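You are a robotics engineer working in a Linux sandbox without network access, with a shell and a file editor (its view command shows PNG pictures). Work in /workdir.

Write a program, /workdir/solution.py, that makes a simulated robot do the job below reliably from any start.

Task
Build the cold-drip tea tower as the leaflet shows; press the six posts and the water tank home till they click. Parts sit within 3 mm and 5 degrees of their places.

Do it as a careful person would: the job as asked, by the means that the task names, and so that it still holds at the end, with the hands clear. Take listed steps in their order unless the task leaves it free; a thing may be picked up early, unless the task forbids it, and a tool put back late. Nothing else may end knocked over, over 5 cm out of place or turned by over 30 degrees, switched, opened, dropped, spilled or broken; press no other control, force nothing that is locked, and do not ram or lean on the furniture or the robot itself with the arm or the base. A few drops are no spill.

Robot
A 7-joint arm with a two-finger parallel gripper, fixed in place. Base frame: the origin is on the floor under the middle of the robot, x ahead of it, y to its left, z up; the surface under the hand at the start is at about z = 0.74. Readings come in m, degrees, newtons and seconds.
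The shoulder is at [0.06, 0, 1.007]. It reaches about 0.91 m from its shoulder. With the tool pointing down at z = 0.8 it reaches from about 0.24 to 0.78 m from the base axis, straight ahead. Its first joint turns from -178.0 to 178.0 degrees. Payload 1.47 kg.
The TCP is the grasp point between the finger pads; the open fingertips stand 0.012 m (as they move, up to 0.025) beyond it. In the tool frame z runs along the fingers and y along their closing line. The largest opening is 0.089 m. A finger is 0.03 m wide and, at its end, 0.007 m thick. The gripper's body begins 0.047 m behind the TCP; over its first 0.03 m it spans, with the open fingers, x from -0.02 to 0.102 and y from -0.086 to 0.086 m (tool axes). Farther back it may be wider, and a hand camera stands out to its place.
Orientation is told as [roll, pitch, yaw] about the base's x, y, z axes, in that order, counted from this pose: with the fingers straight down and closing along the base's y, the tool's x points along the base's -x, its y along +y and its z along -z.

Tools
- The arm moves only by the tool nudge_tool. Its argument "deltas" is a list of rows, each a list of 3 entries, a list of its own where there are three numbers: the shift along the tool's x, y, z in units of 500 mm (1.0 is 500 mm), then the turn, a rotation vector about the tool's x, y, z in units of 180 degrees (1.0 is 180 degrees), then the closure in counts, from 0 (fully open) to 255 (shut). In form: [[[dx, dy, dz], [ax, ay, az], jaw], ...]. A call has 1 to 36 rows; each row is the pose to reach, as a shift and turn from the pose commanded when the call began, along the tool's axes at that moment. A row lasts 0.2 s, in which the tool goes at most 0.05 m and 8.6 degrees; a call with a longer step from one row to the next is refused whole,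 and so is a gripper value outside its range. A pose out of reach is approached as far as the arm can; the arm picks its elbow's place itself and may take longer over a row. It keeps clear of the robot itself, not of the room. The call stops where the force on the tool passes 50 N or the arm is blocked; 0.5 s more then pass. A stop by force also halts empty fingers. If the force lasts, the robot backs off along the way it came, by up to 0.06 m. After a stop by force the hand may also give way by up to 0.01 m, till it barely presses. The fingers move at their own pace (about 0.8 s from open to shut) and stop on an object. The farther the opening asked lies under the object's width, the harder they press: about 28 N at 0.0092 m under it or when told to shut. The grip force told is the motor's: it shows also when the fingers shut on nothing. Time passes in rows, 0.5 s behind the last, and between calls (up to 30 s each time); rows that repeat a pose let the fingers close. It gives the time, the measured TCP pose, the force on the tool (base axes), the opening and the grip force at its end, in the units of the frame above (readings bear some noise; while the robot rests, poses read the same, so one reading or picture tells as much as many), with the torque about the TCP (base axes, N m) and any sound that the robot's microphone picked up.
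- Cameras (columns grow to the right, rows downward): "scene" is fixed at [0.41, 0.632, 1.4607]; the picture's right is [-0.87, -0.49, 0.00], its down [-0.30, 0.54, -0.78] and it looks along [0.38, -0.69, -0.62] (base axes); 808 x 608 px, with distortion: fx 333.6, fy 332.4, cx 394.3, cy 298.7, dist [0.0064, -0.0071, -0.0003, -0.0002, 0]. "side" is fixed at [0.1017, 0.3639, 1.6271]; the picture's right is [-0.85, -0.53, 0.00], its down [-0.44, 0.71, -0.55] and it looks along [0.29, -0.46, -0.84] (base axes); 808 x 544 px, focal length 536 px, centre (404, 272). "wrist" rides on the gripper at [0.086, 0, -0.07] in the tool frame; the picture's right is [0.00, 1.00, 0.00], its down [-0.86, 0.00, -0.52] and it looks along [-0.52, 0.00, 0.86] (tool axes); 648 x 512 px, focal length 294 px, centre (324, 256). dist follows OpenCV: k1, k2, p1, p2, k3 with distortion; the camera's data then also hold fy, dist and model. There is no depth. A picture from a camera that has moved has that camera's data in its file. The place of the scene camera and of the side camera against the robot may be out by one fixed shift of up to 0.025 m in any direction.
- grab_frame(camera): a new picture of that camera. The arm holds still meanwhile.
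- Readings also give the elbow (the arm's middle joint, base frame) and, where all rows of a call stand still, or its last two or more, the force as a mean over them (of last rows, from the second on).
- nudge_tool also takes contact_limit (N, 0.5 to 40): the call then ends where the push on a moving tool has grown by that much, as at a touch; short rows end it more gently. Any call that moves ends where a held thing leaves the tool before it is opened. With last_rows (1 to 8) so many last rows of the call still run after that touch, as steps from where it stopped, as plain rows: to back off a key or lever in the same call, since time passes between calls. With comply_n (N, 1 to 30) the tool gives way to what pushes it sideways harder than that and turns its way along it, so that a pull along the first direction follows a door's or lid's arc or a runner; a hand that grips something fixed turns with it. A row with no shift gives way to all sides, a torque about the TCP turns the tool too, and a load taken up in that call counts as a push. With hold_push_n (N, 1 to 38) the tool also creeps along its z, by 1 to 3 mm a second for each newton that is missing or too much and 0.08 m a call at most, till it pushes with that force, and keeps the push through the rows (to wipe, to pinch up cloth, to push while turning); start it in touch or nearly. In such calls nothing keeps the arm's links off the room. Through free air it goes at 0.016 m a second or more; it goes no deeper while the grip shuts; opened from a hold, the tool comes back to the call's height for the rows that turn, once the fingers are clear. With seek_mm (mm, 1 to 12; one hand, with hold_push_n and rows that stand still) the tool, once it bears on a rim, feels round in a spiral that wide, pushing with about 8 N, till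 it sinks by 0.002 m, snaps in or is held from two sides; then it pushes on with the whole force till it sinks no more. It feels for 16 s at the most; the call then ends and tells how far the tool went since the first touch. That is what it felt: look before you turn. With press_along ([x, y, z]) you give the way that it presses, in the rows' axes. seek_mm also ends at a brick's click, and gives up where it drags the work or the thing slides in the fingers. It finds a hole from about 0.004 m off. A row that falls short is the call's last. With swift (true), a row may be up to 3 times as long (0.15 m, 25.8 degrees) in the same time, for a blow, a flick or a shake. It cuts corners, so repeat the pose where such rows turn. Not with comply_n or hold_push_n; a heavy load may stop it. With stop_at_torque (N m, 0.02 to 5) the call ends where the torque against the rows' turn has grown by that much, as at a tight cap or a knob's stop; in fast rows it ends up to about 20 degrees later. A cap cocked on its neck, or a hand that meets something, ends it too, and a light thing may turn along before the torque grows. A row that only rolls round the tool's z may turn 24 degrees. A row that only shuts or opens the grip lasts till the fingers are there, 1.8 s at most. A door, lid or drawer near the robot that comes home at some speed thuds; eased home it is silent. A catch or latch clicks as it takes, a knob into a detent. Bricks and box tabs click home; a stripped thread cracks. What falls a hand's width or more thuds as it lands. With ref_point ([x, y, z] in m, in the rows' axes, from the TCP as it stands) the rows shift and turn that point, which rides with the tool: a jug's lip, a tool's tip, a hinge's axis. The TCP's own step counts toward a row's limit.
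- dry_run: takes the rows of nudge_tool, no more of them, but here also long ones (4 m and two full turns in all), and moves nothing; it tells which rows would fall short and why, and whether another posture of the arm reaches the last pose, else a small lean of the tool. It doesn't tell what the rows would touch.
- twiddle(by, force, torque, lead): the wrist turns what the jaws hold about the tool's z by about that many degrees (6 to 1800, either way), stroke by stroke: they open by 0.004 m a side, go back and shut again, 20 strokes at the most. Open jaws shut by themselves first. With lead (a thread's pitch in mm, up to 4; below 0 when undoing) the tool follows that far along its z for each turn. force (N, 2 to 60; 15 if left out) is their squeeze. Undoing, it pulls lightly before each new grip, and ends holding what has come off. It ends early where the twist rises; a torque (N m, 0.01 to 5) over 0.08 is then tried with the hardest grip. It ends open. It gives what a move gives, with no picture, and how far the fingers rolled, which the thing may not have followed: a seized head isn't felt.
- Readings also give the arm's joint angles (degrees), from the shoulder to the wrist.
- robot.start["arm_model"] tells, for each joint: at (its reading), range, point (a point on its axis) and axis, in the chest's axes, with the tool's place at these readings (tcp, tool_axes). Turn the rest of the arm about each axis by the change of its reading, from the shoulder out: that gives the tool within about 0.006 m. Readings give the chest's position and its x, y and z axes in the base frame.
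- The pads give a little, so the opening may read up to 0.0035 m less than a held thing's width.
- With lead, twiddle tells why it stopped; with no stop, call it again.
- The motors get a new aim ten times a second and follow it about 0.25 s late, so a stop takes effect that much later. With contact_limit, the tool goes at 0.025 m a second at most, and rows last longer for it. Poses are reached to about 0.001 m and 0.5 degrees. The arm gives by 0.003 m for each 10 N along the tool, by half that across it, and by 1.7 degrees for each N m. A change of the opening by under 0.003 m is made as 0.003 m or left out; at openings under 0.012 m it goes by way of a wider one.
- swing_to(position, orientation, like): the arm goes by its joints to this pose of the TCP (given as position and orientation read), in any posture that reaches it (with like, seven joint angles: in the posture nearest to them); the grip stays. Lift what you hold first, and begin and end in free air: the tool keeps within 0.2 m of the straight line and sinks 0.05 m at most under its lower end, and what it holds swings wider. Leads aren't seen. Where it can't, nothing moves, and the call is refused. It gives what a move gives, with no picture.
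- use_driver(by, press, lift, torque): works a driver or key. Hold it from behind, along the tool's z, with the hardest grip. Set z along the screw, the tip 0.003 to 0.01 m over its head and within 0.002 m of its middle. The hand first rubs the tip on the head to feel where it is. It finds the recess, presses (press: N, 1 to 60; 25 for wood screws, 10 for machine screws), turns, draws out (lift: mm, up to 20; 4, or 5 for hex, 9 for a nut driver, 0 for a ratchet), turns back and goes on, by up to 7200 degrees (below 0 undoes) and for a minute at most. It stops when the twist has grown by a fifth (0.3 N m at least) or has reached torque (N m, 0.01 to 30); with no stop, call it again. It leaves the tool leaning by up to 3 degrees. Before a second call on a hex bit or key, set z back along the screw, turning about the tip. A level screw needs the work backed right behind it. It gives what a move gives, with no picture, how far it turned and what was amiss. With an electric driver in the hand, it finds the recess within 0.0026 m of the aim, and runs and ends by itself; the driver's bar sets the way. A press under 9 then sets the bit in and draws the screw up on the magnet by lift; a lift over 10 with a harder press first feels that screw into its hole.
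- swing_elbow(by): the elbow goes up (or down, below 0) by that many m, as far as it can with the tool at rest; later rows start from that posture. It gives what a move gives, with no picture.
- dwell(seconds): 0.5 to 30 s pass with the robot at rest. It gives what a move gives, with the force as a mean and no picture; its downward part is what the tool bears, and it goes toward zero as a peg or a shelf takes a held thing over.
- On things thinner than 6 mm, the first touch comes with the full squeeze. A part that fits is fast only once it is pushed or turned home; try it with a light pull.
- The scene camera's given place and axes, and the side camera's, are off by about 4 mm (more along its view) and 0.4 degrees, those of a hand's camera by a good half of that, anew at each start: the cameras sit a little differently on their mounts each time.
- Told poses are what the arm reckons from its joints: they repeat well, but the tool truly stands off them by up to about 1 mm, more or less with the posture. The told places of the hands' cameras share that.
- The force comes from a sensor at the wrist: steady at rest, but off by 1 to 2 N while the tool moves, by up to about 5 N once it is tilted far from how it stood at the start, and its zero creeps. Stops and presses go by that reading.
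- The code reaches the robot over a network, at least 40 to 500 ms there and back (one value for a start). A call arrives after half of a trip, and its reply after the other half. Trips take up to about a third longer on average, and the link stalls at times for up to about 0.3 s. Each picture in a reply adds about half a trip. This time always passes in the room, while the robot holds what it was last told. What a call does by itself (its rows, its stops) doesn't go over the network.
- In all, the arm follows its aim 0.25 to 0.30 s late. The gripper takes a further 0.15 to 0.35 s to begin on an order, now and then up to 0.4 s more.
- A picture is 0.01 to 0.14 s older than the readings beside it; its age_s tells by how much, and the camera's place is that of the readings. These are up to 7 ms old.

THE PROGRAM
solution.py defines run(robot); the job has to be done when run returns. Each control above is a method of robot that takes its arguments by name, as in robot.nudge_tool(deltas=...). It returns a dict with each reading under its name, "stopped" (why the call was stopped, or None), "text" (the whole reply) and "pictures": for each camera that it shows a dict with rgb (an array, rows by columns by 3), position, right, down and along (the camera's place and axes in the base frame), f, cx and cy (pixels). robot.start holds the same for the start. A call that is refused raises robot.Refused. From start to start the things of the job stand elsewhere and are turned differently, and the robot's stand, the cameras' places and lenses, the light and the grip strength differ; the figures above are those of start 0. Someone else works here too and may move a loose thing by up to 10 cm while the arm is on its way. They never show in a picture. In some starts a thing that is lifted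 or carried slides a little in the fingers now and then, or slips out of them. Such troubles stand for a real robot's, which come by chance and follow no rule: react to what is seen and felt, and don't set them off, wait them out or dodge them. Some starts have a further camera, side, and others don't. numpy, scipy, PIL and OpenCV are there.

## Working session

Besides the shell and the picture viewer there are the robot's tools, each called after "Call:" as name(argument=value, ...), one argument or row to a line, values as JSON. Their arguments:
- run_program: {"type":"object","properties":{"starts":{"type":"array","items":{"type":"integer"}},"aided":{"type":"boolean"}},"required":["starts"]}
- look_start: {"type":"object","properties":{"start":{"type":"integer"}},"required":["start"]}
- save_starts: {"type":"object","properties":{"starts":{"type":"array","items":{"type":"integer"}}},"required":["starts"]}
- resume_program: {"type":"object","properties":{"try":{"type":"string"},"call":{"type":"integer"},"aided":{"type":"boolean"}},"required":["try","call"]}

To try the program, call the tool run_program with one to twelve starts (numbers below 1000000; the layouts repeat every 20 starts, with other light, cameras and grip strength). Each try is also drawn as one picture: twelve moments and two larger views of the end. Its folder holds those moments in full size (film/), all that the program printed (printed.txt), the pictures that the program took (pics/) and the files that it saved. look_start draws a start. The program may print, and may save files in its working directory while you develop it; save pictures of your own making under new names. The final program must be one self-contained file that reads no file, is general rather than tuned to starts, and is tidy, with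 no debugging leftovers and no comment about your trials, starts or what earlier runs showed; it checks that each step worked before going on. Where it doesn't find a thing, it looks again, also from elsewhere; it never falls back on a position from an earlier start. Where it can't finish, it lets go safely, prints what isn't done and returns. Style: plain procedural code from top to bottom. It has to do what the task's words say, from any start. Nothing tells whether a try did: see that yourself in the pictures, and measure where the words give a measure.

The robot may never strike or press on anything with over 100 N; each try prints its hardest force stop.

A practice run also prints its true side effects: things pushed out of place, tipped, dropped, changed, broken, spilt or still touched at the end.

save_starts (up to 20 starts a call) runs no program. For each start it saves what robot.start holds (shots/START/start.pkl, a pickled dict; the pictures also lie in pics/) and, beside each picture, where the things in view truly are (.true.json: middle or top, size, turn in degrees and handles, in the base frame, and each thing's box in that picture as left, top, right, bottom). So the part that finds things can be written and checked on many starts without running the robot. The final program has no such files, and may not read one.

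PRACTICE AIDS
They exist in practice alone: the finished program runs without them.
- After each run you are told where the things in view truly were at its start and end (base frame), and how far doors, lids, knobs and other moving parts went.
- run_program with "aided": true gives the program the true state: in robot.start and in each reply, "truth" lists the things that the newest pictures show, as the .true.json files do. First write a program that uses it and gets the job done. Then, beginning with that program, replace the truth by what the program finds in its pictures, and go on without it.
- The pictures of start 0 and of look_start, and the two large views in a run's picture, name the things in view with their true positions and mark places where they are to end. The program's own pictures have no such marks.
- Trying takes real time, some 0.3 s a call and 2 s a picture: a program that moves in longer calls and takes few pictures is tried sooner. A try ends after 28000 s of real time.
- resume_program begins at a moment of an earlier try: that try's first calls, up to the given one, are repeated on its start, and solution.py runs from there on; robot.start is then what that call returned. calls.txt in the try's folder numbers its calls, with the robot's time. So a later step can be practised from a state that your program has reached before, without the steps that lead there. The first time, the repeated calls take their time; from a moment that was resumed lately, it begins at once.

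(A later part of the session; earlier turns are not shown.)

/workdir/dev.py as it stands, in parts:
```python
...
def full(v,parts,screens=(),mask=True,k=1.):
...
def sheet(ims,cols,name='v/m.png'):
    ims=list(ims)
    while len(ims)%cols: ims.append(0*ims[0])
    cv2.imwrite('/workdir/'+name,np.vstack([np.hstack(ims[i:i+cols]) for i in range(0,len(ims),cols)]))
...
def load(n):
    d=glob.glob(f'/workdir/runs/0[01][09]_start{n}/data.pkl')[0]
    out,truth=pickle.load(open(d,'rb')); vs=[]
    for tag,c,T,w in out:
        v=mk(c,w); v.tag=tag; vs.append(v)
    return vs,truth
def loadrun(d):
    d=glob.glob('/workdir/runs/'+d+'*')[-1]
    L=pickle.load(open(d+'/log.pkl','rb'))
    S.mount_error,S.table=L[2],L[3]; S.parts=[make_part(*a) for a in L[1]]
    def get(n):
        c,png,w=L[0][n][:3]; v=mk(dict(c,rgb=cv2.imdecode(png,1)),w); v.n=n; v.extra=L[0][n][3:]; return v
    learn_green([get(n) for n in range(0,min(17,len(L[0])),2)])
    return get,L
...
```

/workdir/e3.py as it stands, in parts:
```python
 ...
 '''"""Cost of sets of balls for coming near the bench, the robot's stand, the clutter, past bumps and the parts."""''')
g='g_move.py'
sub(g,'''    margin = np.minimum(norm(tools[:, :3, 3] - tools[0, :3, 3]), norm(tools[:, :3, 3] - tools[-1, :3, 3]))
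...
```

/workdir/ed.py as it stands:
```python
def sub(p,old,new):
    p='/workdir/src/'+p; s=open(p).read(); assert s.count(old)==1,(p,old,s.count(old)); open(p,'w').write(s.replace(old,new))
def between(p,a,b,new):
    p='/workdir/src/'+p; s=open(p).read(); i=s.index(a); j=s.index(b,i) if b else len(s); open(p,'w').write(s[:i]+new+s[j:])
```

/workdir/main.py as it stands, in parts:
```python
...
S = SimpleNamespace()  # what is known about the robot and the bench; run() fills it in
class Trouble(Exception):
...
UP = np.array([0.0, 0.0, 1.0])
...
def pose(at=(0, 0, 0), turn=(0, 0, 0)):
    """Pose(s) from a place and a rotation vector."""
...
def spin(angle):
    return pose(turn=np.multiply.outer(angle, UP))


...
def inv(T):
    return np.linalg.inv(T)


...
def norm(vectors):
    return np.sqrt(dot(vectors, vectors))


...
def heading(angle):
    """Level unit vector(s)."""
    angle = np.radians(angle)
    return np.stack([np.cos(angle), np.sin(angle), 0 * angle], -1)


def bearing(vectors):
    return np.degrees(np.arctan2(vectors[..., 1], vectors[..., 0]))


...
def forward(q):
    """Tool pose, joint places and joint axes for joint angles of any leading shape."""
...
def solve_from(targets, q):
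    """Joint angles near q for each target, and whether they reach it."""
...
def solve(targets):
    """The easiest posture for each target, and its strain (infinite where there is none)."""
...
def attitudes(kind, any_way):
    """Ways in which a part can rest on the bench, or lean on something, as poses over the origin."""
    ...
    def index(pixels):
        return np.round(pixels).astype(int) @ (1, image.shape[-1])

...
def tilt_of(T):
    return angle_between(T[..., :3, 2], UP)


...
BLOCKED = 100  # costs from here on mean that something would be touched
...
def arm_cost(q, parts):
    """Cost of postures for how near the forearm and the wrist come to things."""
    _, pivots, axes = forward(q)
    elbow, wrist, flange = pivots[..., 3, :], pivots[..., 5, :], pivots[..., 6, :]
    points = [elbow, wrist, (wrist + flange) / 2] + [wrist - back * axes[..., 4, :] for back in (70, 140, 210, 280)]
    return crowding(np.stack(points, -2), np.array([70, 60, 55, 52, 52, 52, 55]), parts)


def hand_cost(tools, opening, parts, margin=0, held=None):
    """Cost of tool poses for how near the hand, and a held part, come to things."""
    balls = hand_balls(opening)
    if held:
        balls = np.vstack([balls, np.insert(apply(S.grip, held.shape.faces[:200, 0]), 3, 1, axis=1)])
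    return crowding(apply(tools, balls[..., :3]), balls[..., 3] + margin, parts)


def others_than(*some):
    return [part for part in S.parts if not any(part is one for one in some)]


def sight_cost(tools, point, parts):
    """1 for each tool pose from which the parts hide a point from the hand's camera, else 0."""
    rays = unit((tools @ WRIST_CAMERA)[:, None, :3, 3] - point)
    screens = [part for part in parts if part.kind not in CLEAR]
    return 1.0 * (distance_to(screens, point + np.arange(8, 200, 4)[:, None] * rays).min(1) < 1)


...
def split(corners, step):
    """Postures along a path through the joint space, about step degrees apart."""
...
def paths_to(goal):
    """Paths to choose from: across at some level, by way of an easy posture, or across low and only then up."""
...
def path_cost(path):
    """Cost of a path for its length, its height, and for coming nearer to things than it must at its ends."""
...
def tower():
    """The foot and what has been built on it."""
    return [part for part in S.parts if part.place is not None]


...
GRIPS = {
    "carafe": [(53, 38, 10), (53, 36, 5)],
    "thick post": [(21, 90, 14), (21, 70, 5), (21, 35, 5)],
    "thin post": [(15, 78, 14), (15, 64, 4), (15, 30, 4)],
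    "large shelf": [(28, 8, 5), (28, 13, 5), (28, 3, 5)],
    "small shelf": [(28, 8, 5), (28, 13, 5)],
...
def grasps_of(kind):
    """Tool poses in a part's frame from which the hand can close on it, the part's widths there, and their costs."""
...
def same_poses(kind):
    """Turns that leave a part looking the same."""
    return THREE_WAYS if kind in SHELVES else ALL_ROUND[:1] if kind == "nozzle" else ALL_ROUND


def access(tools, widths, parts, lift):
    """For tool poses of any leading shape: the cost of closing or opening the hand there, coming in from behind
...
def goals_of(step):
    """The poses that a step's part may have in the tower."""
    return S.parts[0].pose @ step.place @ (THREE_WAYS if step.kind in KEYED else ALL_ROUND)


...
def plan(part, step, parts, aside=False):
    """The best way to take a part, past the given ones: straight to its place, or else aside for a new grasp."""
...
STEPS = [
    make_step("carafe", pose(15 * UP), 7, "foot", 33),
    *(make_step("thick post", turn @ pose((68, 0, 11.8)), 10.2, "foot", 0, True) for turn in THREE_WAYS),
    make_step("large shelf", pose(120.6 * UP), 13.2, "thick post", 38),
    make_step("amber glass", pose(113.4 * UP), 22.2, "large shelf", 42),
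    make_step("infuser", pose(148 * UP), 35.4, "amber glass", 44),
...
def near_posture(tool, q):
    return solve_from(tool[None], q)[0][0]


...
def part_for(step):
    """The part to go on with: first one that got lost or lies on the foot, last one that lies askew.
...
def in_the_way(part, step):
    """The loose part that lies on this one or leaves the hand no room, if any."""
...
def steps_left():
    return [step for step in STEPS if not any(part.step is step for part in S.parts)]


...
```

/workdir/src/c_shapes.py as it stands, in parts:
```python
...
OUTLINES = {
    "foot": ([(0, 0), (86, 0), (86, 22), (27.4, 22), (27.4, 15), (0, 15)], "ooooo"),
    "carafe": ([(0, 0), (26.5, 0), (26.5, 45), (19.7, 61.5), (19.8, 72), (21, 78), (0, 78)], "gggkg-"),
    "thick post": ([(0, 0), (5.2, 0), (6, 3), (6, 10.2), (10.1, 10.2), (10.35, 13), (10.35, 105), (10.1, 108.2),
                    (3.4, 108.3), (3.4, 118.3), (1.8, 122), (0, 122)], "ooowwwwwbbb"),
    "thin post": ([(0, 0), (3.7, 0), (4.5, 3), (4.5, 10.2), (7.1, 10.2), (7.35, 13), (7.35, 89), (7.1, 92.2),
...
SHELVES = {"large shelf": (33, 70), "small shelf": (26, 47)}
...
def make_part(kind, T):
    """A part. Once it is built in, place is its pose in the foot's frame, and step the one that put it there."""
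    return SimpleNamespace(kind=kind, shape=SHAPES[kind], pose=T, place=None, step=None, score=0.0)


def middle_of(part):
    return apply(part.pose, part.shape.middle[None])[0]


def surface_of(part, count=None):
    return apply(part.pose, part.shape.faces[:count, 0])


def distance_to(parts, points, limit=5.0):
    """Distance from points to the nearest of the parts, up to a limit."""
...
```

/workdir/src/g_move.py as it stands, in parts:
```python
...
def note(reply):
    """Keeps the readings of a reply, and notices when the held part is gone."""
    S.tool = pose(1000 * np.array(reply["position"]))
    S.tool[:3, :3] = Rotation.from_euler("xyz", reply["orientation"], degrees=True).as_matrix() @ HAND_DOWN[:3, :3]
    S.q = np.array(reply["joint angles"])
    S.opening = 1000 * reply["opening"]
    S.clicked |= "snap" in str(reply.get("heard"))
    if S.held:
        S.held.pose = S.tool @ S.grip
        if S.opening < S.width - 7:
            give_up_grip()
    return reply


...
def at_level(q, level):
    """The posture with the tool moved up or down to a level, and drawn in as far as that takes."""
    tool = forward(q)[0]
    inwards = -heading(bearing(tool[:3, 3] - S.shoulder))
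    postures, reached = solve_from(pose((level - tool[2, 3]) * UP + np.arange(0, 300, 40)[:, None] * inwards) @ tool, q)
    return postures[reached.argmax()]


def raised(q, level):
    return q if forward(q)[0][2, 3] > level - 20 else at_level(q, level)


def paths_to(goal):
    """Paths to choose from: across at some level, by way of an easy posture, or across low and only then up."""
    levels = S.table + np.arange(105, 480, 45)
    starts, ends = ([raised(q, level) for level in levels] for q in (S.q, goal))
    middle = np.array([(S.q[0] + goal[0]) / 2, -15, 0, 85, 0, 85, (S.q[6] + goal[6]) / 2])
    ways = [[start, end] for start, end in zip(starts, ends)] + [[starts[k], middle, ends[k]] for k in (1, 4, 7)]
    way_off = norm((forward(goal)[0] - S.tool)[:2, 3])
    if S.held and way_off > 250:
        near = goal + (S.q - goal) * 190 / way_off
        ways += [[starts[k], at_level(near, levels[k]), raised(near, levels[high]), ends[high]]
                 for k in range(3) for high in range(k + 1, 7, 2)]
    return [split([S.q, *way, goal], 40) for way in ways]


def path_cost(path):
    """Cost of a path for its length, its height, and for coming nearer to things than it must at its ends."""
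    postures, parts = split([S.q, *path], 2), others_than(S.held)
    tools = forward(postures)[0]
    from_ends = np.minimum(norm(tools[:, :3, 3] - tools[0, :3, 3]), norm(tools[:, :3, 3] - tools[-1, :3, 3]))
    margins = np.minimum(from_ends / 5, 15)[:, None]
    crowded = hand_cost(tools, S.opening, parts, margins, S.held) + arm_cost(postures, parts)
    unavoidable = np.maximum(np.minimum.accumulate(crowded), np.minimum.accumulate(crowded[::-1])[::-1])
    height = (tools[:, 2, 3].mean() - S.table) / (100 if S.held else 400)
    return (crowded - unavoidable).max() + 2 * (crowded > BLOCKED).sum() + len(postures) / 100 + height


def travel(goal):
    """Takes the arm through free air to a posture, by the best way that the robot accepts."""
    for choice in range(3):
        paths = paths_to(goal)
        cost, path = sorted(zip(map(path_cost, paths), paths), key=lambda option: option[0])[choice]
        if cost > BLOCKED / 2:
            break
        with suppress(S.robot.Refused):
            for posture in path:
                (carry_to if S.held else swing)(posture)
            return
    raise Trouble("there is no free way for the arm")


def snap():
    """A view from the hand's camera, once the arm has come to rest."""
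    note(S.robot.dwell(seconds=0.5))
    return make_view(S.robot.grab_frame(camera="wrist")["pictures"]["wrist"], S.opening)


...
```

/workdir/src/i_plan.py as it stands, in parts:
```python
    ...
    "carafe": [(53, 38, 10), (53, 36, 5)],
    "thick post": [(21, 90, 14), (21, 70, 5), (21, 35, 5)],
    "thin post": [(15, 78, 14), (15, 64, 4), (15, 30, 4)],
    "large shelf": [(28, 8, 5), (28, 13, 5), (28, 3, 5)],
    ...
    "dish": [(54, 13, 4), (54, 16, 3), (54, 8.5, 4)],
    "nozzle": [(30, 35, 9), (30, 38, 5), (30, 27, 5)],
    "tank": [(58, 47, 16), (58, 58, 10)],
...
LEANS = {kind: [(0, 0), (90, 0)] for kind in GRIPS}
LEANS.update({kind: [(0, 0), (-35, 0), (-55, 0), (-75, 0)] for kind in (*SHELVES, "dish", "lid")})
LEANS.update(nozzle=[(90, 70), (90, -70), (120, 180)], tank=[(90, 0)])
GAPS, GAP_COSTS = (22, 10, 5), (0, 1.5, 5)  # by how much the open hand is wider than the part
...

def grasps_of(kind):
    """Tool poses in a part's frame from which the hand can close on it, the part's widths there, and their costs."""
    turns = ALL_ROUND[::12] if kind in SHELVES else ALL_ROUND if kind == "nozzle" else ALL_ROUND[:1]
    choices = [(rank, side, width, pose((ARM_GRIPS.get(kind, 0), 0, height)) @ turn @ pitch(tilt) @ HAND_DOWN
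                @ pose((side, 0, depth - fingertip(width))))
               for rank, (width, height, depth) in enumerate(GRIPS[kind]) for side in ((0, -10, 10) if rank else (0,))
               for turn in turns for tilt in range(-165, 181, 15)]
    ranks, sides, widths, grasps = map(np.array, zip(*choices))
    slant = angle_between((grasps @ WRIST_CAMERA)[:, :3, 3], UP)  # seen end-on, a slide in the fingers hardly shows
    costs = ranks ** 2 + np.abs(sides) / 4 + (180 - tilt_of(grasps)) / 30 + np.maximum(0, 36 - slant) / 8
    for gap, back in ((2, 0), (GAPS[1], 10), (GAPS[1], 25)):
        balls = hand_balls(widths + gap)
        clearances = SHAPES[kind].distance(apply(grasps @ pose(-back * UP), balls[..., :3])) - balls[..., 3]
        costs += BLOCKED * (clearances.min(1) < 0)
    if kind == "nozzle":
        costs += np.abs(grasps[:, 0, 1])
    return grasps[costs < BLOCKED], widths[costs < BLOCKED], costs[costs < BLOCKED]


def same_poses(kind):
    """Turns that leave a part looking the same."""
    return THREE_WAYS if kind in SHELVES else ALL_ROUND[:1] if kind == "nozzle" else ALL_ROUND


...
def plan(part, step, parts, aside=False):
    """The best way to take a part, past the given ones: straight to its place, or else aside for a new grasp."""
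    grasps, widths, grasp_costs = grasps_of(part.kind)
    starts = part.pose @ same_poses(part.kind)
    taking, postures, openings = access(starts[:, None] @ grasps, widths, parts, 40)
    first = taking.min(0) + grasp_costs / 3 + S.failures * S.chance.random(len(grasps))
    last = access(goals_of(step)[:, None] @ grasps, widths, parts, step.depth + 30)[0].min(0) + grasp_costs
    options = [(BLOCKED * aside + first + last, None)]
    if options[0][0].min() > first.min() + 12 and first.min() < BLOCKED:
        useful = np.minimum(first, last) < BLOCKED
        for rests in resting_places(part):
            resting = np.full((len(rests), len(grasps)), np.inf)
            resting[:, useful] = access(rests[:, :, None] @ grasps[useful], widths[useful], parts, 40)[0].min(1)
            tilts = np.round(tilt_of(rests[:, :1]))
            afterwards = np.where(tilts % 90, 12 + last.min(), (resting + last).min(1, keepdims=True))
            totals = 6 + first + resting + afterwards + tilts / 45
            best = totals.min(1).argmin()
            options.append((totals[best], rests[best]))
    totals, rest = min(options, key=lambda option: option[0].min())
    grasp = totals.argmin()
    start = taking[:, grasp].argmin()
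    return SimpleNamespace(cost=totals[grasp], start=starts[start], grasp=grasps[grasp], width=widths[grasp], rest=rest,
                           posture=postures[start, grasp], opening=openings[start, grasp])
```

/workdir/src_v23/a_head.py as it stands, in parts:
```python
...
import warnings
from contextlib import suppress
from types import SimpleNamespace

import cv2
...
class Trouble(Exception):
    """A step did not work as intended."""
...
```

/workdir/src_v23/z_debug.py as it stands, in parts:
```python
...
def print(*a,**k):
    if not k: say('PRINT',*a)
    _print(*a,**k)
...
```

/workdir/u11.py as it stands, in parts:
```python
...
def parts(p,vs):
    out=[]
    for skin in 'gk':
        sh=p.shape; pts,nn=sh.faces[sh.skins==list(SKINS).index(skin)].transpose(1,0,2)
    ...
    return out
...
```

```bash
cd /workdir; export OMP_NUM_THREADS=1 OPENBLAS_NUM_THREADS=1; cat >> dev.py <<'EOF'
def loadstate(run,call):
    d=pickle.load(open(glob.glob(f'/workdir/runs/{run}*/state{call}.pkl')[0],'rb')); S.parts=[]; S.held=None; S.chance=np.random.default_rng(0)
    for k,T,pl in d.pop('parts'): S.parts.append(make_part(k,T)); S.parts[-1].place=pl; S.parts[-1].score=.5
    for p in tower()[1:]: p.step=min((s for s in STEPS if s.kind==p.kind),key=lambda s:norm(s.place[:3,3]-p.place[:3,3]))
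    S.__dict__.update(d); S.clutter=np.float32(S.clutter)
def held_goal(part,step,way):
    S.held,S.width,S.grip,S.opening=part,way.width,inv(way.grasp),way.width
    S.tool=pose(40*UP)@way.start@way.grasp; S.q=near_posture(S.tool,way.posture); part.pose=S.tool@S.grip
    goals,depth=(goals_of(step),step.depth) if way.rest is None else (way.rest,15)
    tools=goals@inv(S.grip); costs,postures,_=access(tools,S.width,others_than(part),depth+30)
    costs += 5 * sight_cost(pose((depth + 5) * UP) @ tools, goals[0, :3, 3] + (depth + 1) * UP, others_than(part))
    best=(costs+np.abs(postures-S.q).max(1)/200).argmin(); return near_posture(pose((depth+30)*UP)@tools[best],postures[best])
EOF
cat > u31.py <<'EOF'
from dev import *
for run,call in (('024_start151',821),('024_start156',347),('024_start159',460)):
    loadstate(run,call); step=steps_left()[0]; part=part_for(step); way=plan(part,step,others_than(part)); goal=held_goal(part,step,way)
    print(run,part.kind,S.q.round(),goal.round(),S.tool[:3,3],forward(goal)[0][:3,3],'foot',S.parts[0].pose[:3,3])
    for path in paths_to(goal):
        ps=split([S.q,*path],2); tools=forward(ps)[0]; parts=others_than(S.held)
        fe=np.minimum(norm(tools[:,:3,3]-tools[0,:3,3]),norm(tools[:,:3,3]-tools[-1,:3,3])); m=np.minimum(fe/5,15)[:,None]
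        h=hand_cost(tools,S.opening,parts,m,S.held); a=arm_cost(ps,parts); h0=hand_cost(tools,S.opening,parts,0,S.held)
        f=lambda x:''.join('#' if v>100 else '+' if v>10 else '.' for v in x[::2])
        print('%5.0f'%path_cost(path),'hand',f(h),'\n      bare',f(h0),'\n      arm ',f(a))
EOF
python u31.py
```

```text
024_start151 thin post [-40.  36.  -1. 154. -89. -61. -11.] [-21.  10.   1. 104.  27.  82.  55.] [396.36  42.44 806.39] [532.63 -61.71 983.42] foot [524.63   2.94 740.65]
  567 hand ...############+++++++...#. 
      bare .....########++++++++...... 
      arm  ...........................
  437 hand .....#####...........+++..... 
      bare ......##.#................... 
      arm  .............................
  536 hand .........####.................... 
      bare .........###..................... 
      arm  .................................
  434 hand ...##......##...................... 
      bare ...........##...................... 
      arm  ...................................
  221 hand ..###................................... 
      bare ........................................ 
      arm  ........................................
  222 hand ..###....................................... 
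      bare ..##........................................ 
      arm  ............................................
  334 hand ..#####.......................................... 
      bare ..##............................................. 
      arm  .................................................
  338 hand .######.............................................. 
      bare ..##................................................. 
      arm  .....................................................
  338 hand .######.................................................... 
      bare .#####..................................................... 
      arm  ...........................................................
  537 hand .....#####........................... 
      bare ......###............................ 
      arm  .....................................
  223 hand ..###......................................... 
      bare .............................................. 
      arm  ..............................................
  339 hand .######.................................................. 
      bare ..##..................................................... 
      arm  .........................................................
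024_start156 thick post [  4.   0.   0. 146.   0.  33. -77.] [ 54.  18.   0. 121.  -0.  41.  24.] [442.45  29.78 810.89] [352.21 403.72 815.46] foot [526.45 -92.69 740.13]
  115 hand ...........##... 
      bare ...........#.... 
      arm  ................
  111 hand .............#.... 
      bare .................. 
      arm  ..................
    2 hand ..................... 
      bare ..................... 
      arm  .....................
    3 hand ....................... 
      bare ....................... 
      arm  .......................
    4 hand ......................... 
      bare ......................... 
      arm  .........................
  108 hand ..#......................... 
      bare ............................ 
      arm  ............................
  112 hand ..#............................ 
      bare ............................... 
      arm  ...............................
  117 hand ..##................................. 
      bare ..................................... 
      arm  .....................................
  117 hand ..##....................................... 
      bare ..##....................................... 
      arm  ...........................................
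    4 hand ............................. 
      bare ............................. 
      arm  .............................
    5 hand .............................. 
      bare .............................. 
      arm  ..............................
  117 hand ..##................................. 
      bare ..................................... 
      arm  .....................................
  111 hand .............#.... 
      bare .................. 
      arm  ..................
    2 hand ....................... 
      bare ....................... 
      arm  .......................
    3 hand ............................ 
      bare ............................ 
      arm  ............................
    2 hand ..................... 
      bare ..................... 
      arm  .....................
    3 hand .......................... 
      bare .......................... 
      arm  ..........................
    3 hand ................................. 
      bare ................................. 
      arm  .................................
    3 hand ....................... 
      bare ....................... 
      arm  .......................
    3 hand ............................. 
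      bare ............................. 
      arm  .............................
024_start159 amber glass [ 24.  24.  -0. 147. -25. -38. -16.] [ 64.  24.  -1.  92. -46.  76. -67.] [494.7  284.71 815.39] [457.11 426.33 978.87] foot [466.72 419.95 739.74]
  482 hand ...#################. 
      bare ....################. 
      arm  .....................
  281 hand ..##################.. 
      bare ......##############.. 
      arm  ......................
  230 hand ..#####................... 
      bare ..####.................... 
      arm  ..........................
  243 hand .#########.............++++...... 
      bare .#######.................+....... 
      arm  .................................
  241 hand .########......................++....... 
      bare .######.........................+....... 
      arm  ........................................
  234 hand .######..................................... 
      bare .#####...................................... 
      arm  ............................................
  230 hand .#####............................................ 
      bare .####............................................. 
      arm  ..................................................
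  227 hand .####.................................................. 
      bare .###................................................... 
      arm  .......................................................
  225 hand .###......................................................... 
      bare .##.......................................................... 
      arm  .............................................................
  116 hand ..##............................. 
      bare ................................. 
      arm  .................................
  243 hand .########.............................................. 
      bare .######................................................ 
      arm  .......................................................
  228 hand .####............................................................... 
      bare .###................................................................ 
      arm  ....................................................................
```

```bash
cd /workdir; export OMP_NUM_THREADS=1 OPENBLAS_NUM_THREADS=1; cat > u32.py <<'EOF'
from dev import *
def bent(path):
    path = split([S.q, *path], 15)
    cost = path_cost(path)
    for it in range(200):
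        if cost < 8: break
        trial, first = path.copy(), S.chance.integers(len(path))
        some = slice(max(0,first-S.chance.integers(4)), min(first+1, len(path)-1))
        if some.start>=some.stop: continue
        trial[some] = solve_from(pose(S.chance.normal(0, 25, 3)) @ forward(path[some])[0], path[some])[0]
        c = path_cost(trial)
        if c < cost: path, cost = trial, c
    return cost, it
def sidestep(q):
    tools = pose(60 * heading(np.arange(0., 360, 30)) + 15*UP) @ forward(q)[0]
    postures, reached = solve_from(tools, q)
    costs = sum(hand_cost(pose(h*UP) @ tools, S.opening, others_than(S.held), 25, S.held) for h in (0, 50, 100)) + BLOCKED * ~reached
    return postures[costs.argmin()]
for run,call in (('024_start151',821),('024_start151',867),('024_start156',347),('024_start156',305),('024_start159',460),('024_start159',422)):
    loadstate(run,call); step=steps_left()[0]; part=part_for(step); way=plan(part,step,others_than(part)); goal=held_goal(part,step,way)
    ps=sorted(paths_to(goal),key=path_cost); t=time.time()
    print(run,part.kind,'%.1f'%path_cost(ps[0]),[np.round(bent(p),1) for p in ps[:3]],'%.1fs'%(time.time()-t))
    q0=S.q; a=sidestep(q0); T0=S.tool; S.q=a; S.tool=forward(a)[0]; ps=paths_to(goal); S.q=q0; S.tool=T0
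    print('   sidestep %.1f'%min(path_cost([a,*p]) for p in ps))
EOF
python u32.py
```

```text
024_start151 thin post 221.2 [array([3.8, 7. ]), array([ 4.8, 35. ]), array([ 5., 31.])] 1.2s
   sidestep 3.8
024_start151 thin post 221.3 [array([3.8, 7. ]), array([ 4.8, 35. ]), array([ 5., 31.])] 1.3s
   sidestep 3.8
024_start156 thick post 2.1 [array([2.1, 0. ]), array([2.1, 0. ]), array([2.4, 0. ])] 0.0s
   sidestep 1.9
024_start156 thick post 62.5 [array([  4.6, 144. ]), array([ 4.4, 82. ]), array([  5.9, 172. ])] 5.7s
   sidestep 4.0
024_start159 amber glass 116.1 [array([ 3.7, 23. ]), array([ 66.7, 199. ]), array([117.8, 199. ])] 8.4s
   sidestep 3.0
024_start159 amber glass 114.2 [array([ 3.7, 23. ]), array([ 40.5, 199. ]), array([115.5, 199. ])] 8.1s
   sidestep 3.2
```

```bash
cd /workdir; export OMP_NUM_THREADS=1 OPENBLAS_NUM_THREADS=1; cat > e4.py <<'EOF'
from ed import *
between('g_move.py','def paths_to(goal):','def path_cost','''def sidestep(q):
    """The posture a little to that side where there is most room to go up."""
    tools = pose(60 * heading(np.arange(0.0, 360, 30)) + 15 * UP) @ forward(q)[0]
    postures, reached = solve_from(tools, q)
    column = pose(np.array([0, 50, 100])[:, None, None] * UP) @ tools
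    costs = hand_cost(column, S.opening, others_than(S.held), 25, S.held).sum(0)
    return postures[(costs + 3 * BLOCKED * ~reached).argmin()]


def ways_between(start, end):
    """Postures to go by: across at some level, by way of an easy posture, or across low and only then up."""
    levels = S.table + np.arange(105, 480, 45)
    starts, ends = ([raised(q, level) for level in levels] for q in (start, end))
    middle = np.array([(start[0] + end[0]) / 2, -15, 0, 85, 0, 85, (start[6] + end[6]) / 2])
    ways = [*zip(starts, ends)] + [(starts[k], middle, ends[k]) for k in (1, 4, 7)]
    length = norm((forward(end)[0] - forward(start)[0])[:2, 3])
    if S.held and length > 250:
        near = end + (start - end) * 190 / length
        ways += [(starts[k], at_level(near, levels[k]), raised(near, levels[high]), ends[high])
                 for k in range(3) for high in range(k + 1, 7, 2)]
    return ways


''')
between('g_move.py','def travel(goal):','def snap','''def paths_to(goal):
    """Paths to a posture with their costs, the best first; in a tight spot they begin or end with a sidestep."""
    options = []
    for start, end in product((S.q, sidestep(S.q)), (goal, sidestep(goal))):
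        paths = [split([S.q, start, *way, end, goal], 40) for way in ways_between(start, end)]
        options = sorted([*options, *zip(map(path_cost, paths), paths)], key=lambda option: option[0])
        if options[0][0] < 8:
            break
    return options


def travel(goal):
    """Takes the arm through free air to a posture, by the best way that the robot accepts."""
    for choice in range(3):
        cost, path = paths_to(goal)[choice]
        if cost > BLOCKED / 2:
            break
        with suppress(S.robot.Refused):
            for posture in path:
                (carry_to if S.held else swing)(posture)
            return
    raise Trouble("there is no free way for the arm")


''')
sub('a_head.py','from contextlib import suppress\n','from contextlib import suppress\nfrom itertools import product\n')
EOF
python e4.py; cat > u33.py <<'EOF'
from dev import *
for run,call in (('024_start151',821),('024_start156',305),('024_start159',460),('024_start159',422)):
    loadstate(run,call); step=steps_left()[0]; part=part_for(step); way=plan(part,step,others_than(part)); goal=held_goal(part,step,way)
    t=time.time(); print(run,[round(c,1) for c,p in paths_to(goal)[:4]],time.time()-t)
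for call in (527,637,726):
  loadstate('024_start146',call); step=steps_left()[0]; part=part_for(step); print(middle_of(part),part.pose[:3,2])
  for lim in (32,25,18,10):
    S.limits[3,0]=lim; way=plan(part,step,others_than(part)); print(lim,way.cost,way.posture.round(),180-tilt_of(way.grasp),way.rest is None)
print(pickle.load(open('/workdir/shots/0/start.pkl','rb'))['arm_model'])
EOF
python u33.py
```

```text
024_start151 [np.float64(3.8), np.float64(4.3), np.float64(4.8), np.float64(5.0)] 0.9560205936431885
024_start156 [np.float64(4.0), np.float64(4.4), np.float64(4.6), np.float64(4.9)] 0.8698277473449707
024_start159 [np.float64(3.0), np.float64(4.0), np.float64(116.0), np.float64(116.1)] 0.8124349117279053
024_start159 [np.float64(3.2), np.float64(4.0), np.float64(114.1), np.float64(114.2)] 0.9577264785766602
[901.82 325.17 766.09] [0.92 0.36 0.16]
32 inf [0. 0. 0. 0. 0. 0. 0.] 164.99999957233842 True
25 inf [0. 0. 0. 0. 0. 0. 0.] 164.99999957233842 True
18 inf [0. 0. 0. 0. 0. 0. 0.] 164.99999957233842 True
10 inf [0. 0. 0. 0. 0. 0. 0.] 164.99999957233842 True
[900.84 328.92 766.47] [0.9  0.42 0.14]
32 inf [0. 0. 0. 0. 0. 0. 0.] 164.99999957233842 True
25 inf [0. 0. 0. 0. 0. 0. 0.] 164.99999957233842 True
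18 inf [0. 0. 0. 0. 0. 0. 0.] 164.99999957233842 True
10 inf [0. 0. 0. 0. 0. 0. 0.] 164.99999957233842 True
[900.92 329.07 766.46] [0.9  0.42 0.15]
32 inf [0. 0. 0. 0. 0. 0. 0.] 164.99999957233842 True
25 inf [0. 0. 0. 0. 0. 0. 0.] 164.99999957233842 True
18 inf [0. 0. 0. 0. 0. 0. 0.] 164.99999957233842 True
10 inf [0. 0. 0. 0. 0. 0. 0.] 164.99999957233842 True
{'at': [-62.99, -5.74, 0.29, 116.03, 0.04, 69.67, 117.22], 'range': [[-175.0, 175.0], [-116.0, 118.0], [-175.0, 175.0], [-3.0, 181.0], [-175.0, 175.0], [-95.0, 178.0], [-175.0, 175.0]], 'point': [[0.06, 0.0, 0.0], [0.06, 0.0, 0.0], [0.0467, 0.0261, 0.2915], [0.0707, -0.0203, 0.2968], [0.2303, -0.3297, 0.2507], [0.2303, -0.3297, 0.2507], [0.2652, -0.3973, 0.1537]], 'axis': [[0.0, 0.0, 1.0], [0.8909, 0.4541, 0.0], [-0.0454, 0.089, 0.995], [0.8886, 0.4586, -0.0005], [0.43, -0.8336, -0.3468], [0.8888, 0.4584, 0.0002], [0.0005, -0.0005, -1.0]], 'slides': [False, False, False, False, False, False, False], 'tcp': [0.2652, -0.3974, 0.0039], 'tool_axes': [[-1.0, -0.001, -0.0005], [-0.001, 1.0, -0.0005], [0.0005, -0.0005, -1.0]]}
```

```bash
cd /workdir; export OMP_NUM_THREADS=1 OPENBLAS_NUM_THREADS=1; cat > u34.py <<'EOF'
import dev
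from dev import *
src=open('src/i_plan.py').read(); src=src[src.index('def grasps_of'):src.index('def same_poses')]
for run,call in (('024_start146',637),('024_start149',784),('024_start149',876)):
  loadstate(run,call); step=steps_left()[0]; part=part_for(step); print(middle_of(part),part.pose[:3,2],'foot',S.parts[0].pose[:3,3],norm((middle_of(part)-S.parts[0].pose[:3,3])[:2]))
  for lim in (32,20):
   for off in (0,4,8,11):
    exec(src.replace('range(-165, 181, 15)','np.arange(-180, 180, 15)+%d'%off),vars(dev))
    S.limits[3,0]=lim; way=plan(part,step,others_than(part)); print(lim,off,'%.1f'%way.cost,way.posture.round(),'%.0f'%(180-tilt_of(way.start@way.grasp)),way.rest is None,way.grasp[:3,3])
   if '149' in run: break
get,L=loadrun('024_start149')
sheet([full(get(n),[],mask=False) for n in (136,137)],2)
EOF
python u34.py
```

```text
[900.84 328.92 766.47] [0.9  0.42 0.14] foot [418.38 422.04 739.96] 491.3571063671253
32 0 inf [0. 0. 0. 0. 0. 0. 0.] 98 True [-0.    0.   25.03]
32 4 inf [0. 0. 0. 0. 0. 0. 0.] 98 True [-1.18  0.   25.07]
32 8 inf [0. 0. 0. 0. 0. 0. 0.] 98 True [-2.36  0.   25.19]
32 11 inf [0. 0. 0. 0. 0. 0. 0.] 98 True [-3.24  0.   25.34]
20 0 inf [0. 0. 0. 0. 0. 0. 0.] 98 True [-0.    0.   25.03]
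20 4 inf [0. 0. 0. 0. 0. 0. 0.] 98 True [-1.18  0.   25.07]
20 8 inf [0. 0. 0. 0. 0. 0. 0.] 98 True [-2.36  0.   25.19]
20 11 inf [0. 0. 0. 0. 0. 0. 0.] 98 True [-3.24  0.   25.34]
[476.64 -77.67 749.37] [-0.88 -0.47 -0.01] foot [ 553.13 -141.79  741.22] 99.81200487995764
32 0 113.5 [-49.  45.  -0. 146. -72. -64. -12.] 60 True [-19.15   0.    77.17]
32 4 113.4 [-50.  49.  -0. 144. -73. -68. -14.] 64 True [-18.18   0.    78.47]
32 8 113.9 [-47.  38.  -1. 148. -72. -56.  -7.] 53 True [-20.61   0.    74.74]
32 11 113.7 [-11.  13.  -0. 138.  -4.  32. -35.] 4 True [-20.93   0.    62.54]
[477.41 -79.39 746.23] [-0.88 -0.48 -0.01] foot [ 553.13 -141.81  741.01] 98.13089488845453
32 0 121.4 [-11.  13.   0. 139.   1.  28. -40.] 0 True [-20.98   0.    54.  ]
32 4 124.2 [-12.  12.   0. 142.   7.  23. -47.] 4 True [-21.63   0.    55.49]
32 8 229.3 [-10.  14.   1. 139.  15.  20. -51.] 8 True [-22.17   0.    23.02]
32 11 125.3 [ -9.  16.  -0. 133.  -4.  33. -34.] 4 True [-21.63   0.    38.51]
```

View /workdir/v/m.png

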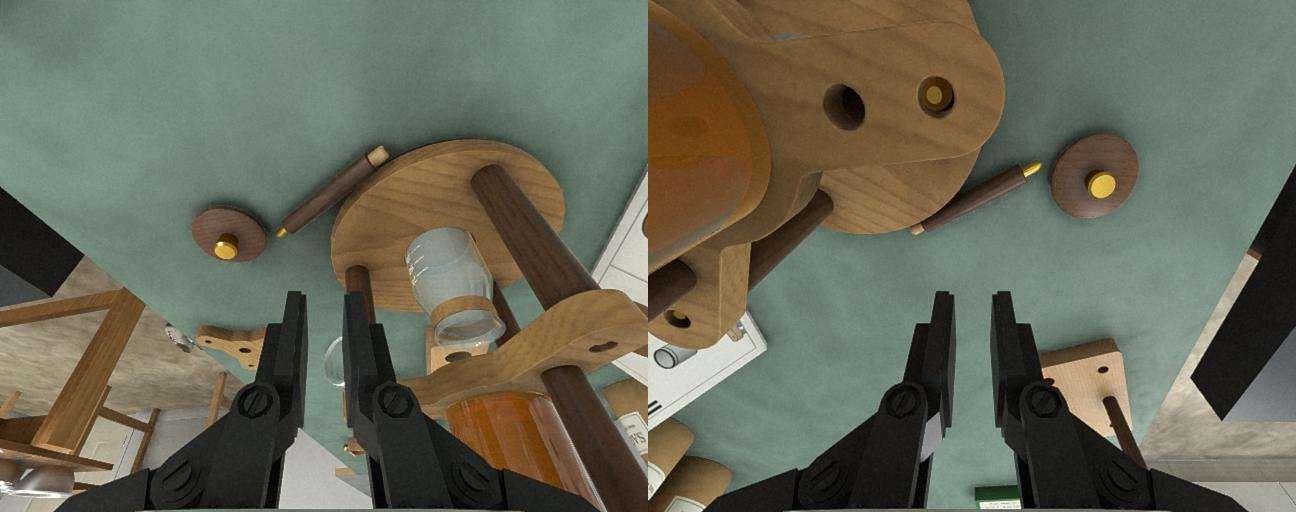

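```bash
cd /workdir; export OMP_NUM_THREADS=1 OPENBLAS_NUM_THREADS=1; cat > u35.py <<'EOF'
import dev
from dev import *
def cases(kind,count,seed=0):
    rng=np.random.default_rng(seed)
    for i in range(count):
        loadstate(*[('024_start149',784),('024_start151',821),('024_start159',460),('024_start156',347)][i%4])
        foot=S.parts[0]; S.parts=[foot]; steps=[s for s in STEPS if s.kind==kind]; step=steps[rng.integers(len(steps))]
        for s in STEPS:
            if s is step: break
            p=make_part(s.kind,foot.pose@s.place); p.place,p.step=s.place,s; S.parts.append(p)
        A=attitudes(kind,False); A=A[(tilt_of(A)>30)&(tilt_of(A)<150)] if kind not in('dish','lid',*SHELVES) else A[tilt_of(A)<5]
        side=bearing(S.shoulder-foot.pose[:3,3])+rng.uniform(-120,120); a=A[rng.integers(len(A))]
        if rng.random()<.7 and tilt_of(a)>30: a=spin(side+rng.choice([-90,90])+rng.normal(0,15)-bearing(a[:3,2]))@a
        for r in np.arange(80,200,1.):
            p=make_part(kind,pose(foot.pose[:3,3]+r*heading(side))@a)
            if distance_to(S.parts,surface_of(p)).min()>0.3: break
        S.parts.append(p); yield p,step
def first_cost(p):
    grasps,widths,gc=grasps_of(p.kind); starts=p.pose@same_poses(p.kind)
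    return (access(starts[:,None]@grasps,widths,others_than(p),40)[0].min(0)+gc/3).min()
if __name__=='__main__':
  for kind in ('thin post','thick post','nozzle','tank','amber glass','infuser','carafe','dish','lid'):
    print(kind,np.array([first_cost(p) for p,s in cases(kind,20)]).clip(0,999).round().astype(int),flush=True)
    if 'post' in kind:
        old=list(GRIPS[kind]); top=OUTLINES[kind][0][-1][1]
        GRIPS[kind]=old+[(7,top-8,3),(9 if 'thin' in kind else 12,4,3)]
        print('   ends',np.array([first_cost(p) for p,s in cases(kind,20)]).clip(0,999).round().astype(int),flush=True); GRIPS[kind]=old
EOF
python u35.py
```

```text
thin post [107 175   4 107 107 107   4 107 112 211 107   6   3 109 106 108  11 111   7 108]
   ends [12 16  4  6  6 76  4 17 24 20  9  6  3 13  8 11  8  9  5 18]
thick post [106 105   2 105 105 106   2 105 109  18 105   4   2 106 105 105   7 105   6 105]
   ends [ 9 11  2  6  5 11  2  7  8 11  8  4  2  9  6  8  7  6  5  8]
nozzle [211  11 107 107   7   6   3   7   6   4   5 109 210 106   7   2   3   2  11  10]
tank [  7   7   3   4   6   2   1   5   3   2   1   4   8   3   1   1   1   1 107   2]
amber glass [6 3 1 3 5 5 3 2 3 2 3 4 7 3 3 2 2 2 4 2]
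infuser [5 4 1 2 4 3 3 2 2 2 3 3 5 2 3 1 2 2 5 2]
carafe [ 2  2  1  3  3  4  2  2  2  2  3 19  3  2  1  2  2  2  2  2]
dish [2 1 1 2 3 1 2 1 1 1 1 1 2 4 2 1 1 4 3 2]
lid [2 1 1 2 2 1 1 1 1 1 1 1 2 2 1 1 1 2 2 1]
```

```bash
cd /workdir; export OMP_NUM_THREADS=1 OPENBLAS_NUM_THREADS=1; cat > e5.py <<'EOF'
from ed import *
i='i_plan.py'
sub(i,'(21, 35, 5)],','(21, 35, 5), (7, 116, 4), (12, 2.5, 4)],')
sub(i,'(15, 30, 4)],','(15, 30, 4), (7, 100, 3), (9, 2.5, 3)],')
sub(i,'(30, 27, 5)],','(30, 27, 5), (14, 12, 4)],')
sub(i,'''LEANS.update(nozzle=[(90, 70), (90, -70), (120, 180)], tank=[(90, 0)])''','''LEANS.update({kind: [(90, 0)] for kind in ("thick post", "thin post", "tank")})
LEANS.update(nozzle=[(90, 70), (90, -70), (120, 180)])''')
sub(i,'''step.depth + 30)[0].min(0) + grasp_costs
''','''step.depth + 30)[0].min(0) + grasp_costs
    last[widths < 15] = np.inf  # a pin or a tenon only serves to fetch a part out of a corner
''')
sub('g_move.py','if S.opening < S.width - 7:','if S.opening < max(S.width - 7, S.width / 2):')
EOF
python e5.py; cat > u36.py <<'EOF'
from u35 import *
for kind in ('thin post','thick post','nozzle'):
    t=time.time(); r=[plan(p,s,others_than(p)) for p,s in cases(kind,12)]
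    print(kind,[(round(w.cost),round(w.width),w.rest is None) for w in r],(time.time()-t)/12,flush=True)
loadstate('024_start149',784); step=steps_left()[0]; part=part_for(step); o=in_the_way(part,step); print(o and o.kind); w=plan(part,step,others_than(part,o)); print(w.cost,w.width)
loadstate('024_start146',637); step=steps_left()[0]; part=part_for(step)
grasps,widths,gc=grasps_of(part.kind); tools=(part.pose@same_poses(part.kind))[:,None]@grasps; W=np.broadcast_to(widths,tools.shape[:2]).ravel(); tools=tools.reshape(-1,4,4)
ok=(tools[:,2,2]<.1); tools,W=tools[ok],W[ok]; ok=hand_cost(tools,W,[])<100; tools,W=tools[ok],W[ok]
for lim in (32,15):
  S.limits[3,0]=lim; q,c=solve(tools); print(len(tools),(c<np.inf).sum())
  for T,qq,cc in zip(tools,q,c):
    if cc<np.inf: print(qq.round(),round(cc,1),180-tilt_of(T),solve_from(np.array([T@pose(-55*UP),pose(40*UP)@T]),qq))
EOF
python u36.py
```

```text
thin post [(28, 9, False), (33, 9, False), (10, 15, True), (20, 7, False), (23, 7, False), (45, 7, False), (219, 15, True), (31, 7, False), (44, 9, False), (35, 9, False), (23, 9, False), (20, 15, False)] 5.781292796134949
thick post [(24, 12, False), (26, 12, False), (7, 21, True), (19, 7, False), (19, 7, False), (22, 7, False), (8, 21, True), (21, 7, False), (23, 7, False), (25, 12, False), (22, 12, False), (17, 21, True)] 3.290498892466227
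nozzle [(37, 14, False), (22, 14, False), (25, 14, False), (31, 14, False), (16, 30, True), (15, 30, True), (11, 30, True), (16, 30, True), (16, 30, True), (12, 30, True), (11, 30, True), (117, 30, True)] 10.732147753238678
lid
21.095016419007344 7
438 0
438 0
```

```bash
cd /workdir; sh build.sh src/z_debug.py; echo /workdir/runs/024_start149/state784.pkl > resume.txt; sed -n '783,785p' runs/024_start149/calls.txt | cut -c1-150
```

```text
783 1237.3 s dwell
784 1237.4 s grab_frame
785 1248.7 s swing_to
```

Call:
resume_program(
  try="024_start149",
  call=784,
  aided=true,
)

```text
start 149: the program ran to its end; ended at 1920 s after 449 calls; force stops 0; side effects: none; picture: runs/025_start149/film.png
truly, at the start (base frame, m): tower foot middle [0.554, -0.142, 0.751], turned -24.0 degrees; small carafe middle [0.335, -0.008, 0.779], turned -44.0 degrees; large oak shelf middle [0.591, 0.224, 0.747], turned 14.0 degrees; amber brewing glass middle [0.43, -0.582, 0.775], turned 59.0 degrees; steel infuser middle [0.665, -0.601, 0.763], turned -179.0 degrees; drip dish middle [0.411, -0.447, 0.748], turned -34.0 degrees; small oak shelf middle [0.332, -0.269, 0.747], turned -75.0 degrees; drip nozzle middle [0.491, -0.433, 0.761], turned 167.0 degrees; tank lid middle [0.393, -0.093, 0.753], turned 176.0 degrees; thick post middle [0.363, 0.214, 0.808], turned -70.0 degrees; thick post middle [0.381, 0.165, 0.808], turned -70.0 degrees; thick post middle [0.399, 0.116, 0.808], turned -70.0 degrees; thin post middle [0.31, 0.195, 0.8], turned -70.0 degrees; thin post middle [0.328, 0.146, 0.8], turned -70.0 degrees; thin post middle [0.346, 0.097, 0.8], turned -70.0 degrees; water tank middle [0.391, -0.445, 0.786], turned -133.0 degrees
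truly, at the end (base frame, m): tower foot middle [0.554, -0.142, 0.751], turned -24.0 degrees; small carafe middle [0.553, -0.142, 0.794], turned -113.0 degrees; large oak shelf middle [0.561, -0.126, 0.868], turned -24.0 degrees; amber brewing glass middle [0.553, -0.142, 0.888], turned 62.0 degrees; steel infuser middle [0.553, -0.142, 0.911], turned -83.0 degrees; drip dish middle [0.553, -0.142, 0.936], turned -28.0 degrees; small oak shelf middle [0.558, -0.132, 0.965], turned -24.0 degrees; drip nozzle middle [0.559, -0.143, 0.972], turned 92.0 degrees; tank lid middle [0.553, -0.142, 1.058], turned 158.0 degrees; thick post middle [0.486, -0.149, 0.812], turned -168.0 degrees; thick post middle [0.594, -0.197, 0.812], turned -154.0 degrees; thick post middle [0.582, -0.08, 0.812], turned -93.0 degrees; thin post middle [0.58, -0.179, 0.917], turned -113.0 degrees; thin post middle [0.508, -0.146, 0.917], turned 102.0 degrees; thin post middle [0.572, -0.1, 0.917], turned 41.0 degrees; water tank middle [0.553, -0.143, 1.016], turned 107.0 degrees
Trying again: the fingers did not close on the nozzle.
Trying again: the lid slipped out of the fingers.
The tower is built.
real time 1857
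```

```bash
cd /workdir; ls; ls runs | tail -20; grep -n -i -E "nozzle|lid " runs/025_start149/log.txt | cut -c1-220 | head -80
```

```text
a.py
a2.py
a3.py
a4.py
a5.py
a6.py
base.py
build.sh
cal4.pkl
cg0.pkl
cg1.pkl
col.pkl
crops.py
dev.py
drops.txt
e1.py
e2.py
e3.py
e4.py
e5.py
ed.py
exp_assemble0.py
found20.pkl
found21.pkl
found22.pkl
found23.pkl
found24.pkl
found25.pkl
found26.pkl
found27.pkl
found28.pkl
found29.pkl
found30.pkl
found31.pkl
found32.pkl
found33.pkl
found34.pkl
found35.pkl
found36.pkl
found37.pkl
found38.pkl
found39.pkl
g.py
geo.py
gt.pkl
hand.pkl
hand.py
hand2.pkl
hand3.pkl
hand3.py
lean.pkl
m1.py
m2.py
m3.py
main.py
meas.py
mont.py
o1.txt
o2.txt
p4.pkl
pics
resume.txt
runs
seat.pkl
shots
show.py
solution.py
src
src_v18
src_v19
src_v20
src_v21
src_v22
src_v23
start0
t1.py
t2.py
t3.py
t4.py
t5.py
t6.py
t7.py
t8.py
tab.py
u1.py
u10.py
u11.py
u12.py
u13.py
u14.py
u15.py
u16.py
u17.py
u18.py
u19.py
u2.py
u20.py
u21.py
u22.py
u23.py
u24.py
u25.py
u26.py
u27.py
u28.py
u29.py
u3.py
u30.py
u31.py
u32.py
u33.py
u34.py
u35.py
u36.py
u4.py
u5.py
u6.py
u7.py
u8.py
u9.py
v
021_start93
022_start121
022_start122
022_start123
022_start125
022_start127
022_start134
023_start135
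023_start137
023_start138
023_start139
023_start141
023_start142
024_start144
024_start146
024_start149
024_start151
024_start156
024_start159
025_start149
4:1070 inspect lid 0.50->0.71 moved 0.5 tilt 0 [393. -93. 749.] [0, 1] ERR [-0.4 -0.5  1.2] tilt 0/0
5:1084 plan lid cost 7.8 tilt 0 open 40 [-16.  -1.   0. 155.   0.  26. -31.] ('REST', array([572. ,  32. , 741.4]), np.float64(0.0036237034220402906))
14:1129    TRUTH moved tank lid [573.  33. 799.] [572.  32. 753.]
85:1472 == nozzle (call 236)
86:1483 inspect nozzle 0.50->0.67 moved 0.5 tilt 0 [ 490. -439.  769.] [26, 27] ERR [ 0.  -0.2  1.1] tilt 0/0
87:1492 plan nozzle cost 2.4 tilt 0 open 52 [-44.  39.  -1.  91.   1.  50.  86.] 
89:1511 PRINT Trying again: the fingers did not close on the nozzle.
90:1511 == nozzle (call 255)
91:1514    TRUTH moved drip nozzle [ 491. -433.  761.] [ 494. -542.  751.]
92:1519 inspect nozzle 0.67->0.69 moved 98.8 tilt 62 [ 496. -537.  758.] [29, 30] ERR [ 0.2 -1.1  0.6] tilt 62/62
93:1529 plan nozzle cost 8.2 tilt 60 open 52 [-49.  50.  -0.  76.  -6.  45. 117.] 
134:1734 == lid (call 363)
135:1743 inspect lid 0.71->0.70 moved 1.4 tilt 0 [571.  32. 749.] [41, 42] ERR [-0.5  0.2  1.6] tilt 0/0
136:1746 plan lid cost 1.2 tilt 0 open 40 [  4.  24.   0. 119.  -0.  37.  18.] 
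140:1768 SLIP lid at [572.4  30.7 995.5] low 246 from [571.6  31.7 741.1] foot [ 552.2 -142. ]
141:1770 PRINT Trying again: the lid slipped out of the fingers.
142:1770 == lid (call 390)
143:1773    TRUTH moved tank lid [572.  32. 753.] [549.  32. 753.]
144:1780 inspect lid 0.00->0.71 moved 22.5 tilt 0 [549.  32. 749.] [44, 45] ERR [ 0.2 -0.4  1.5] tilt 0/0
145:1780 == lid (call 398)
146:1791 inspect lid 0.71->0.74 moved 0.4 tilt 0 [549.  31. 749.] [46, 47] ERR [ 0.5 -0.6  1.5] tilt 0/0
147:1794 plan lid cost 1.9 tilt 0 open 40 [  4.  21.   0. 124.  -0.  35.  19.] 
```

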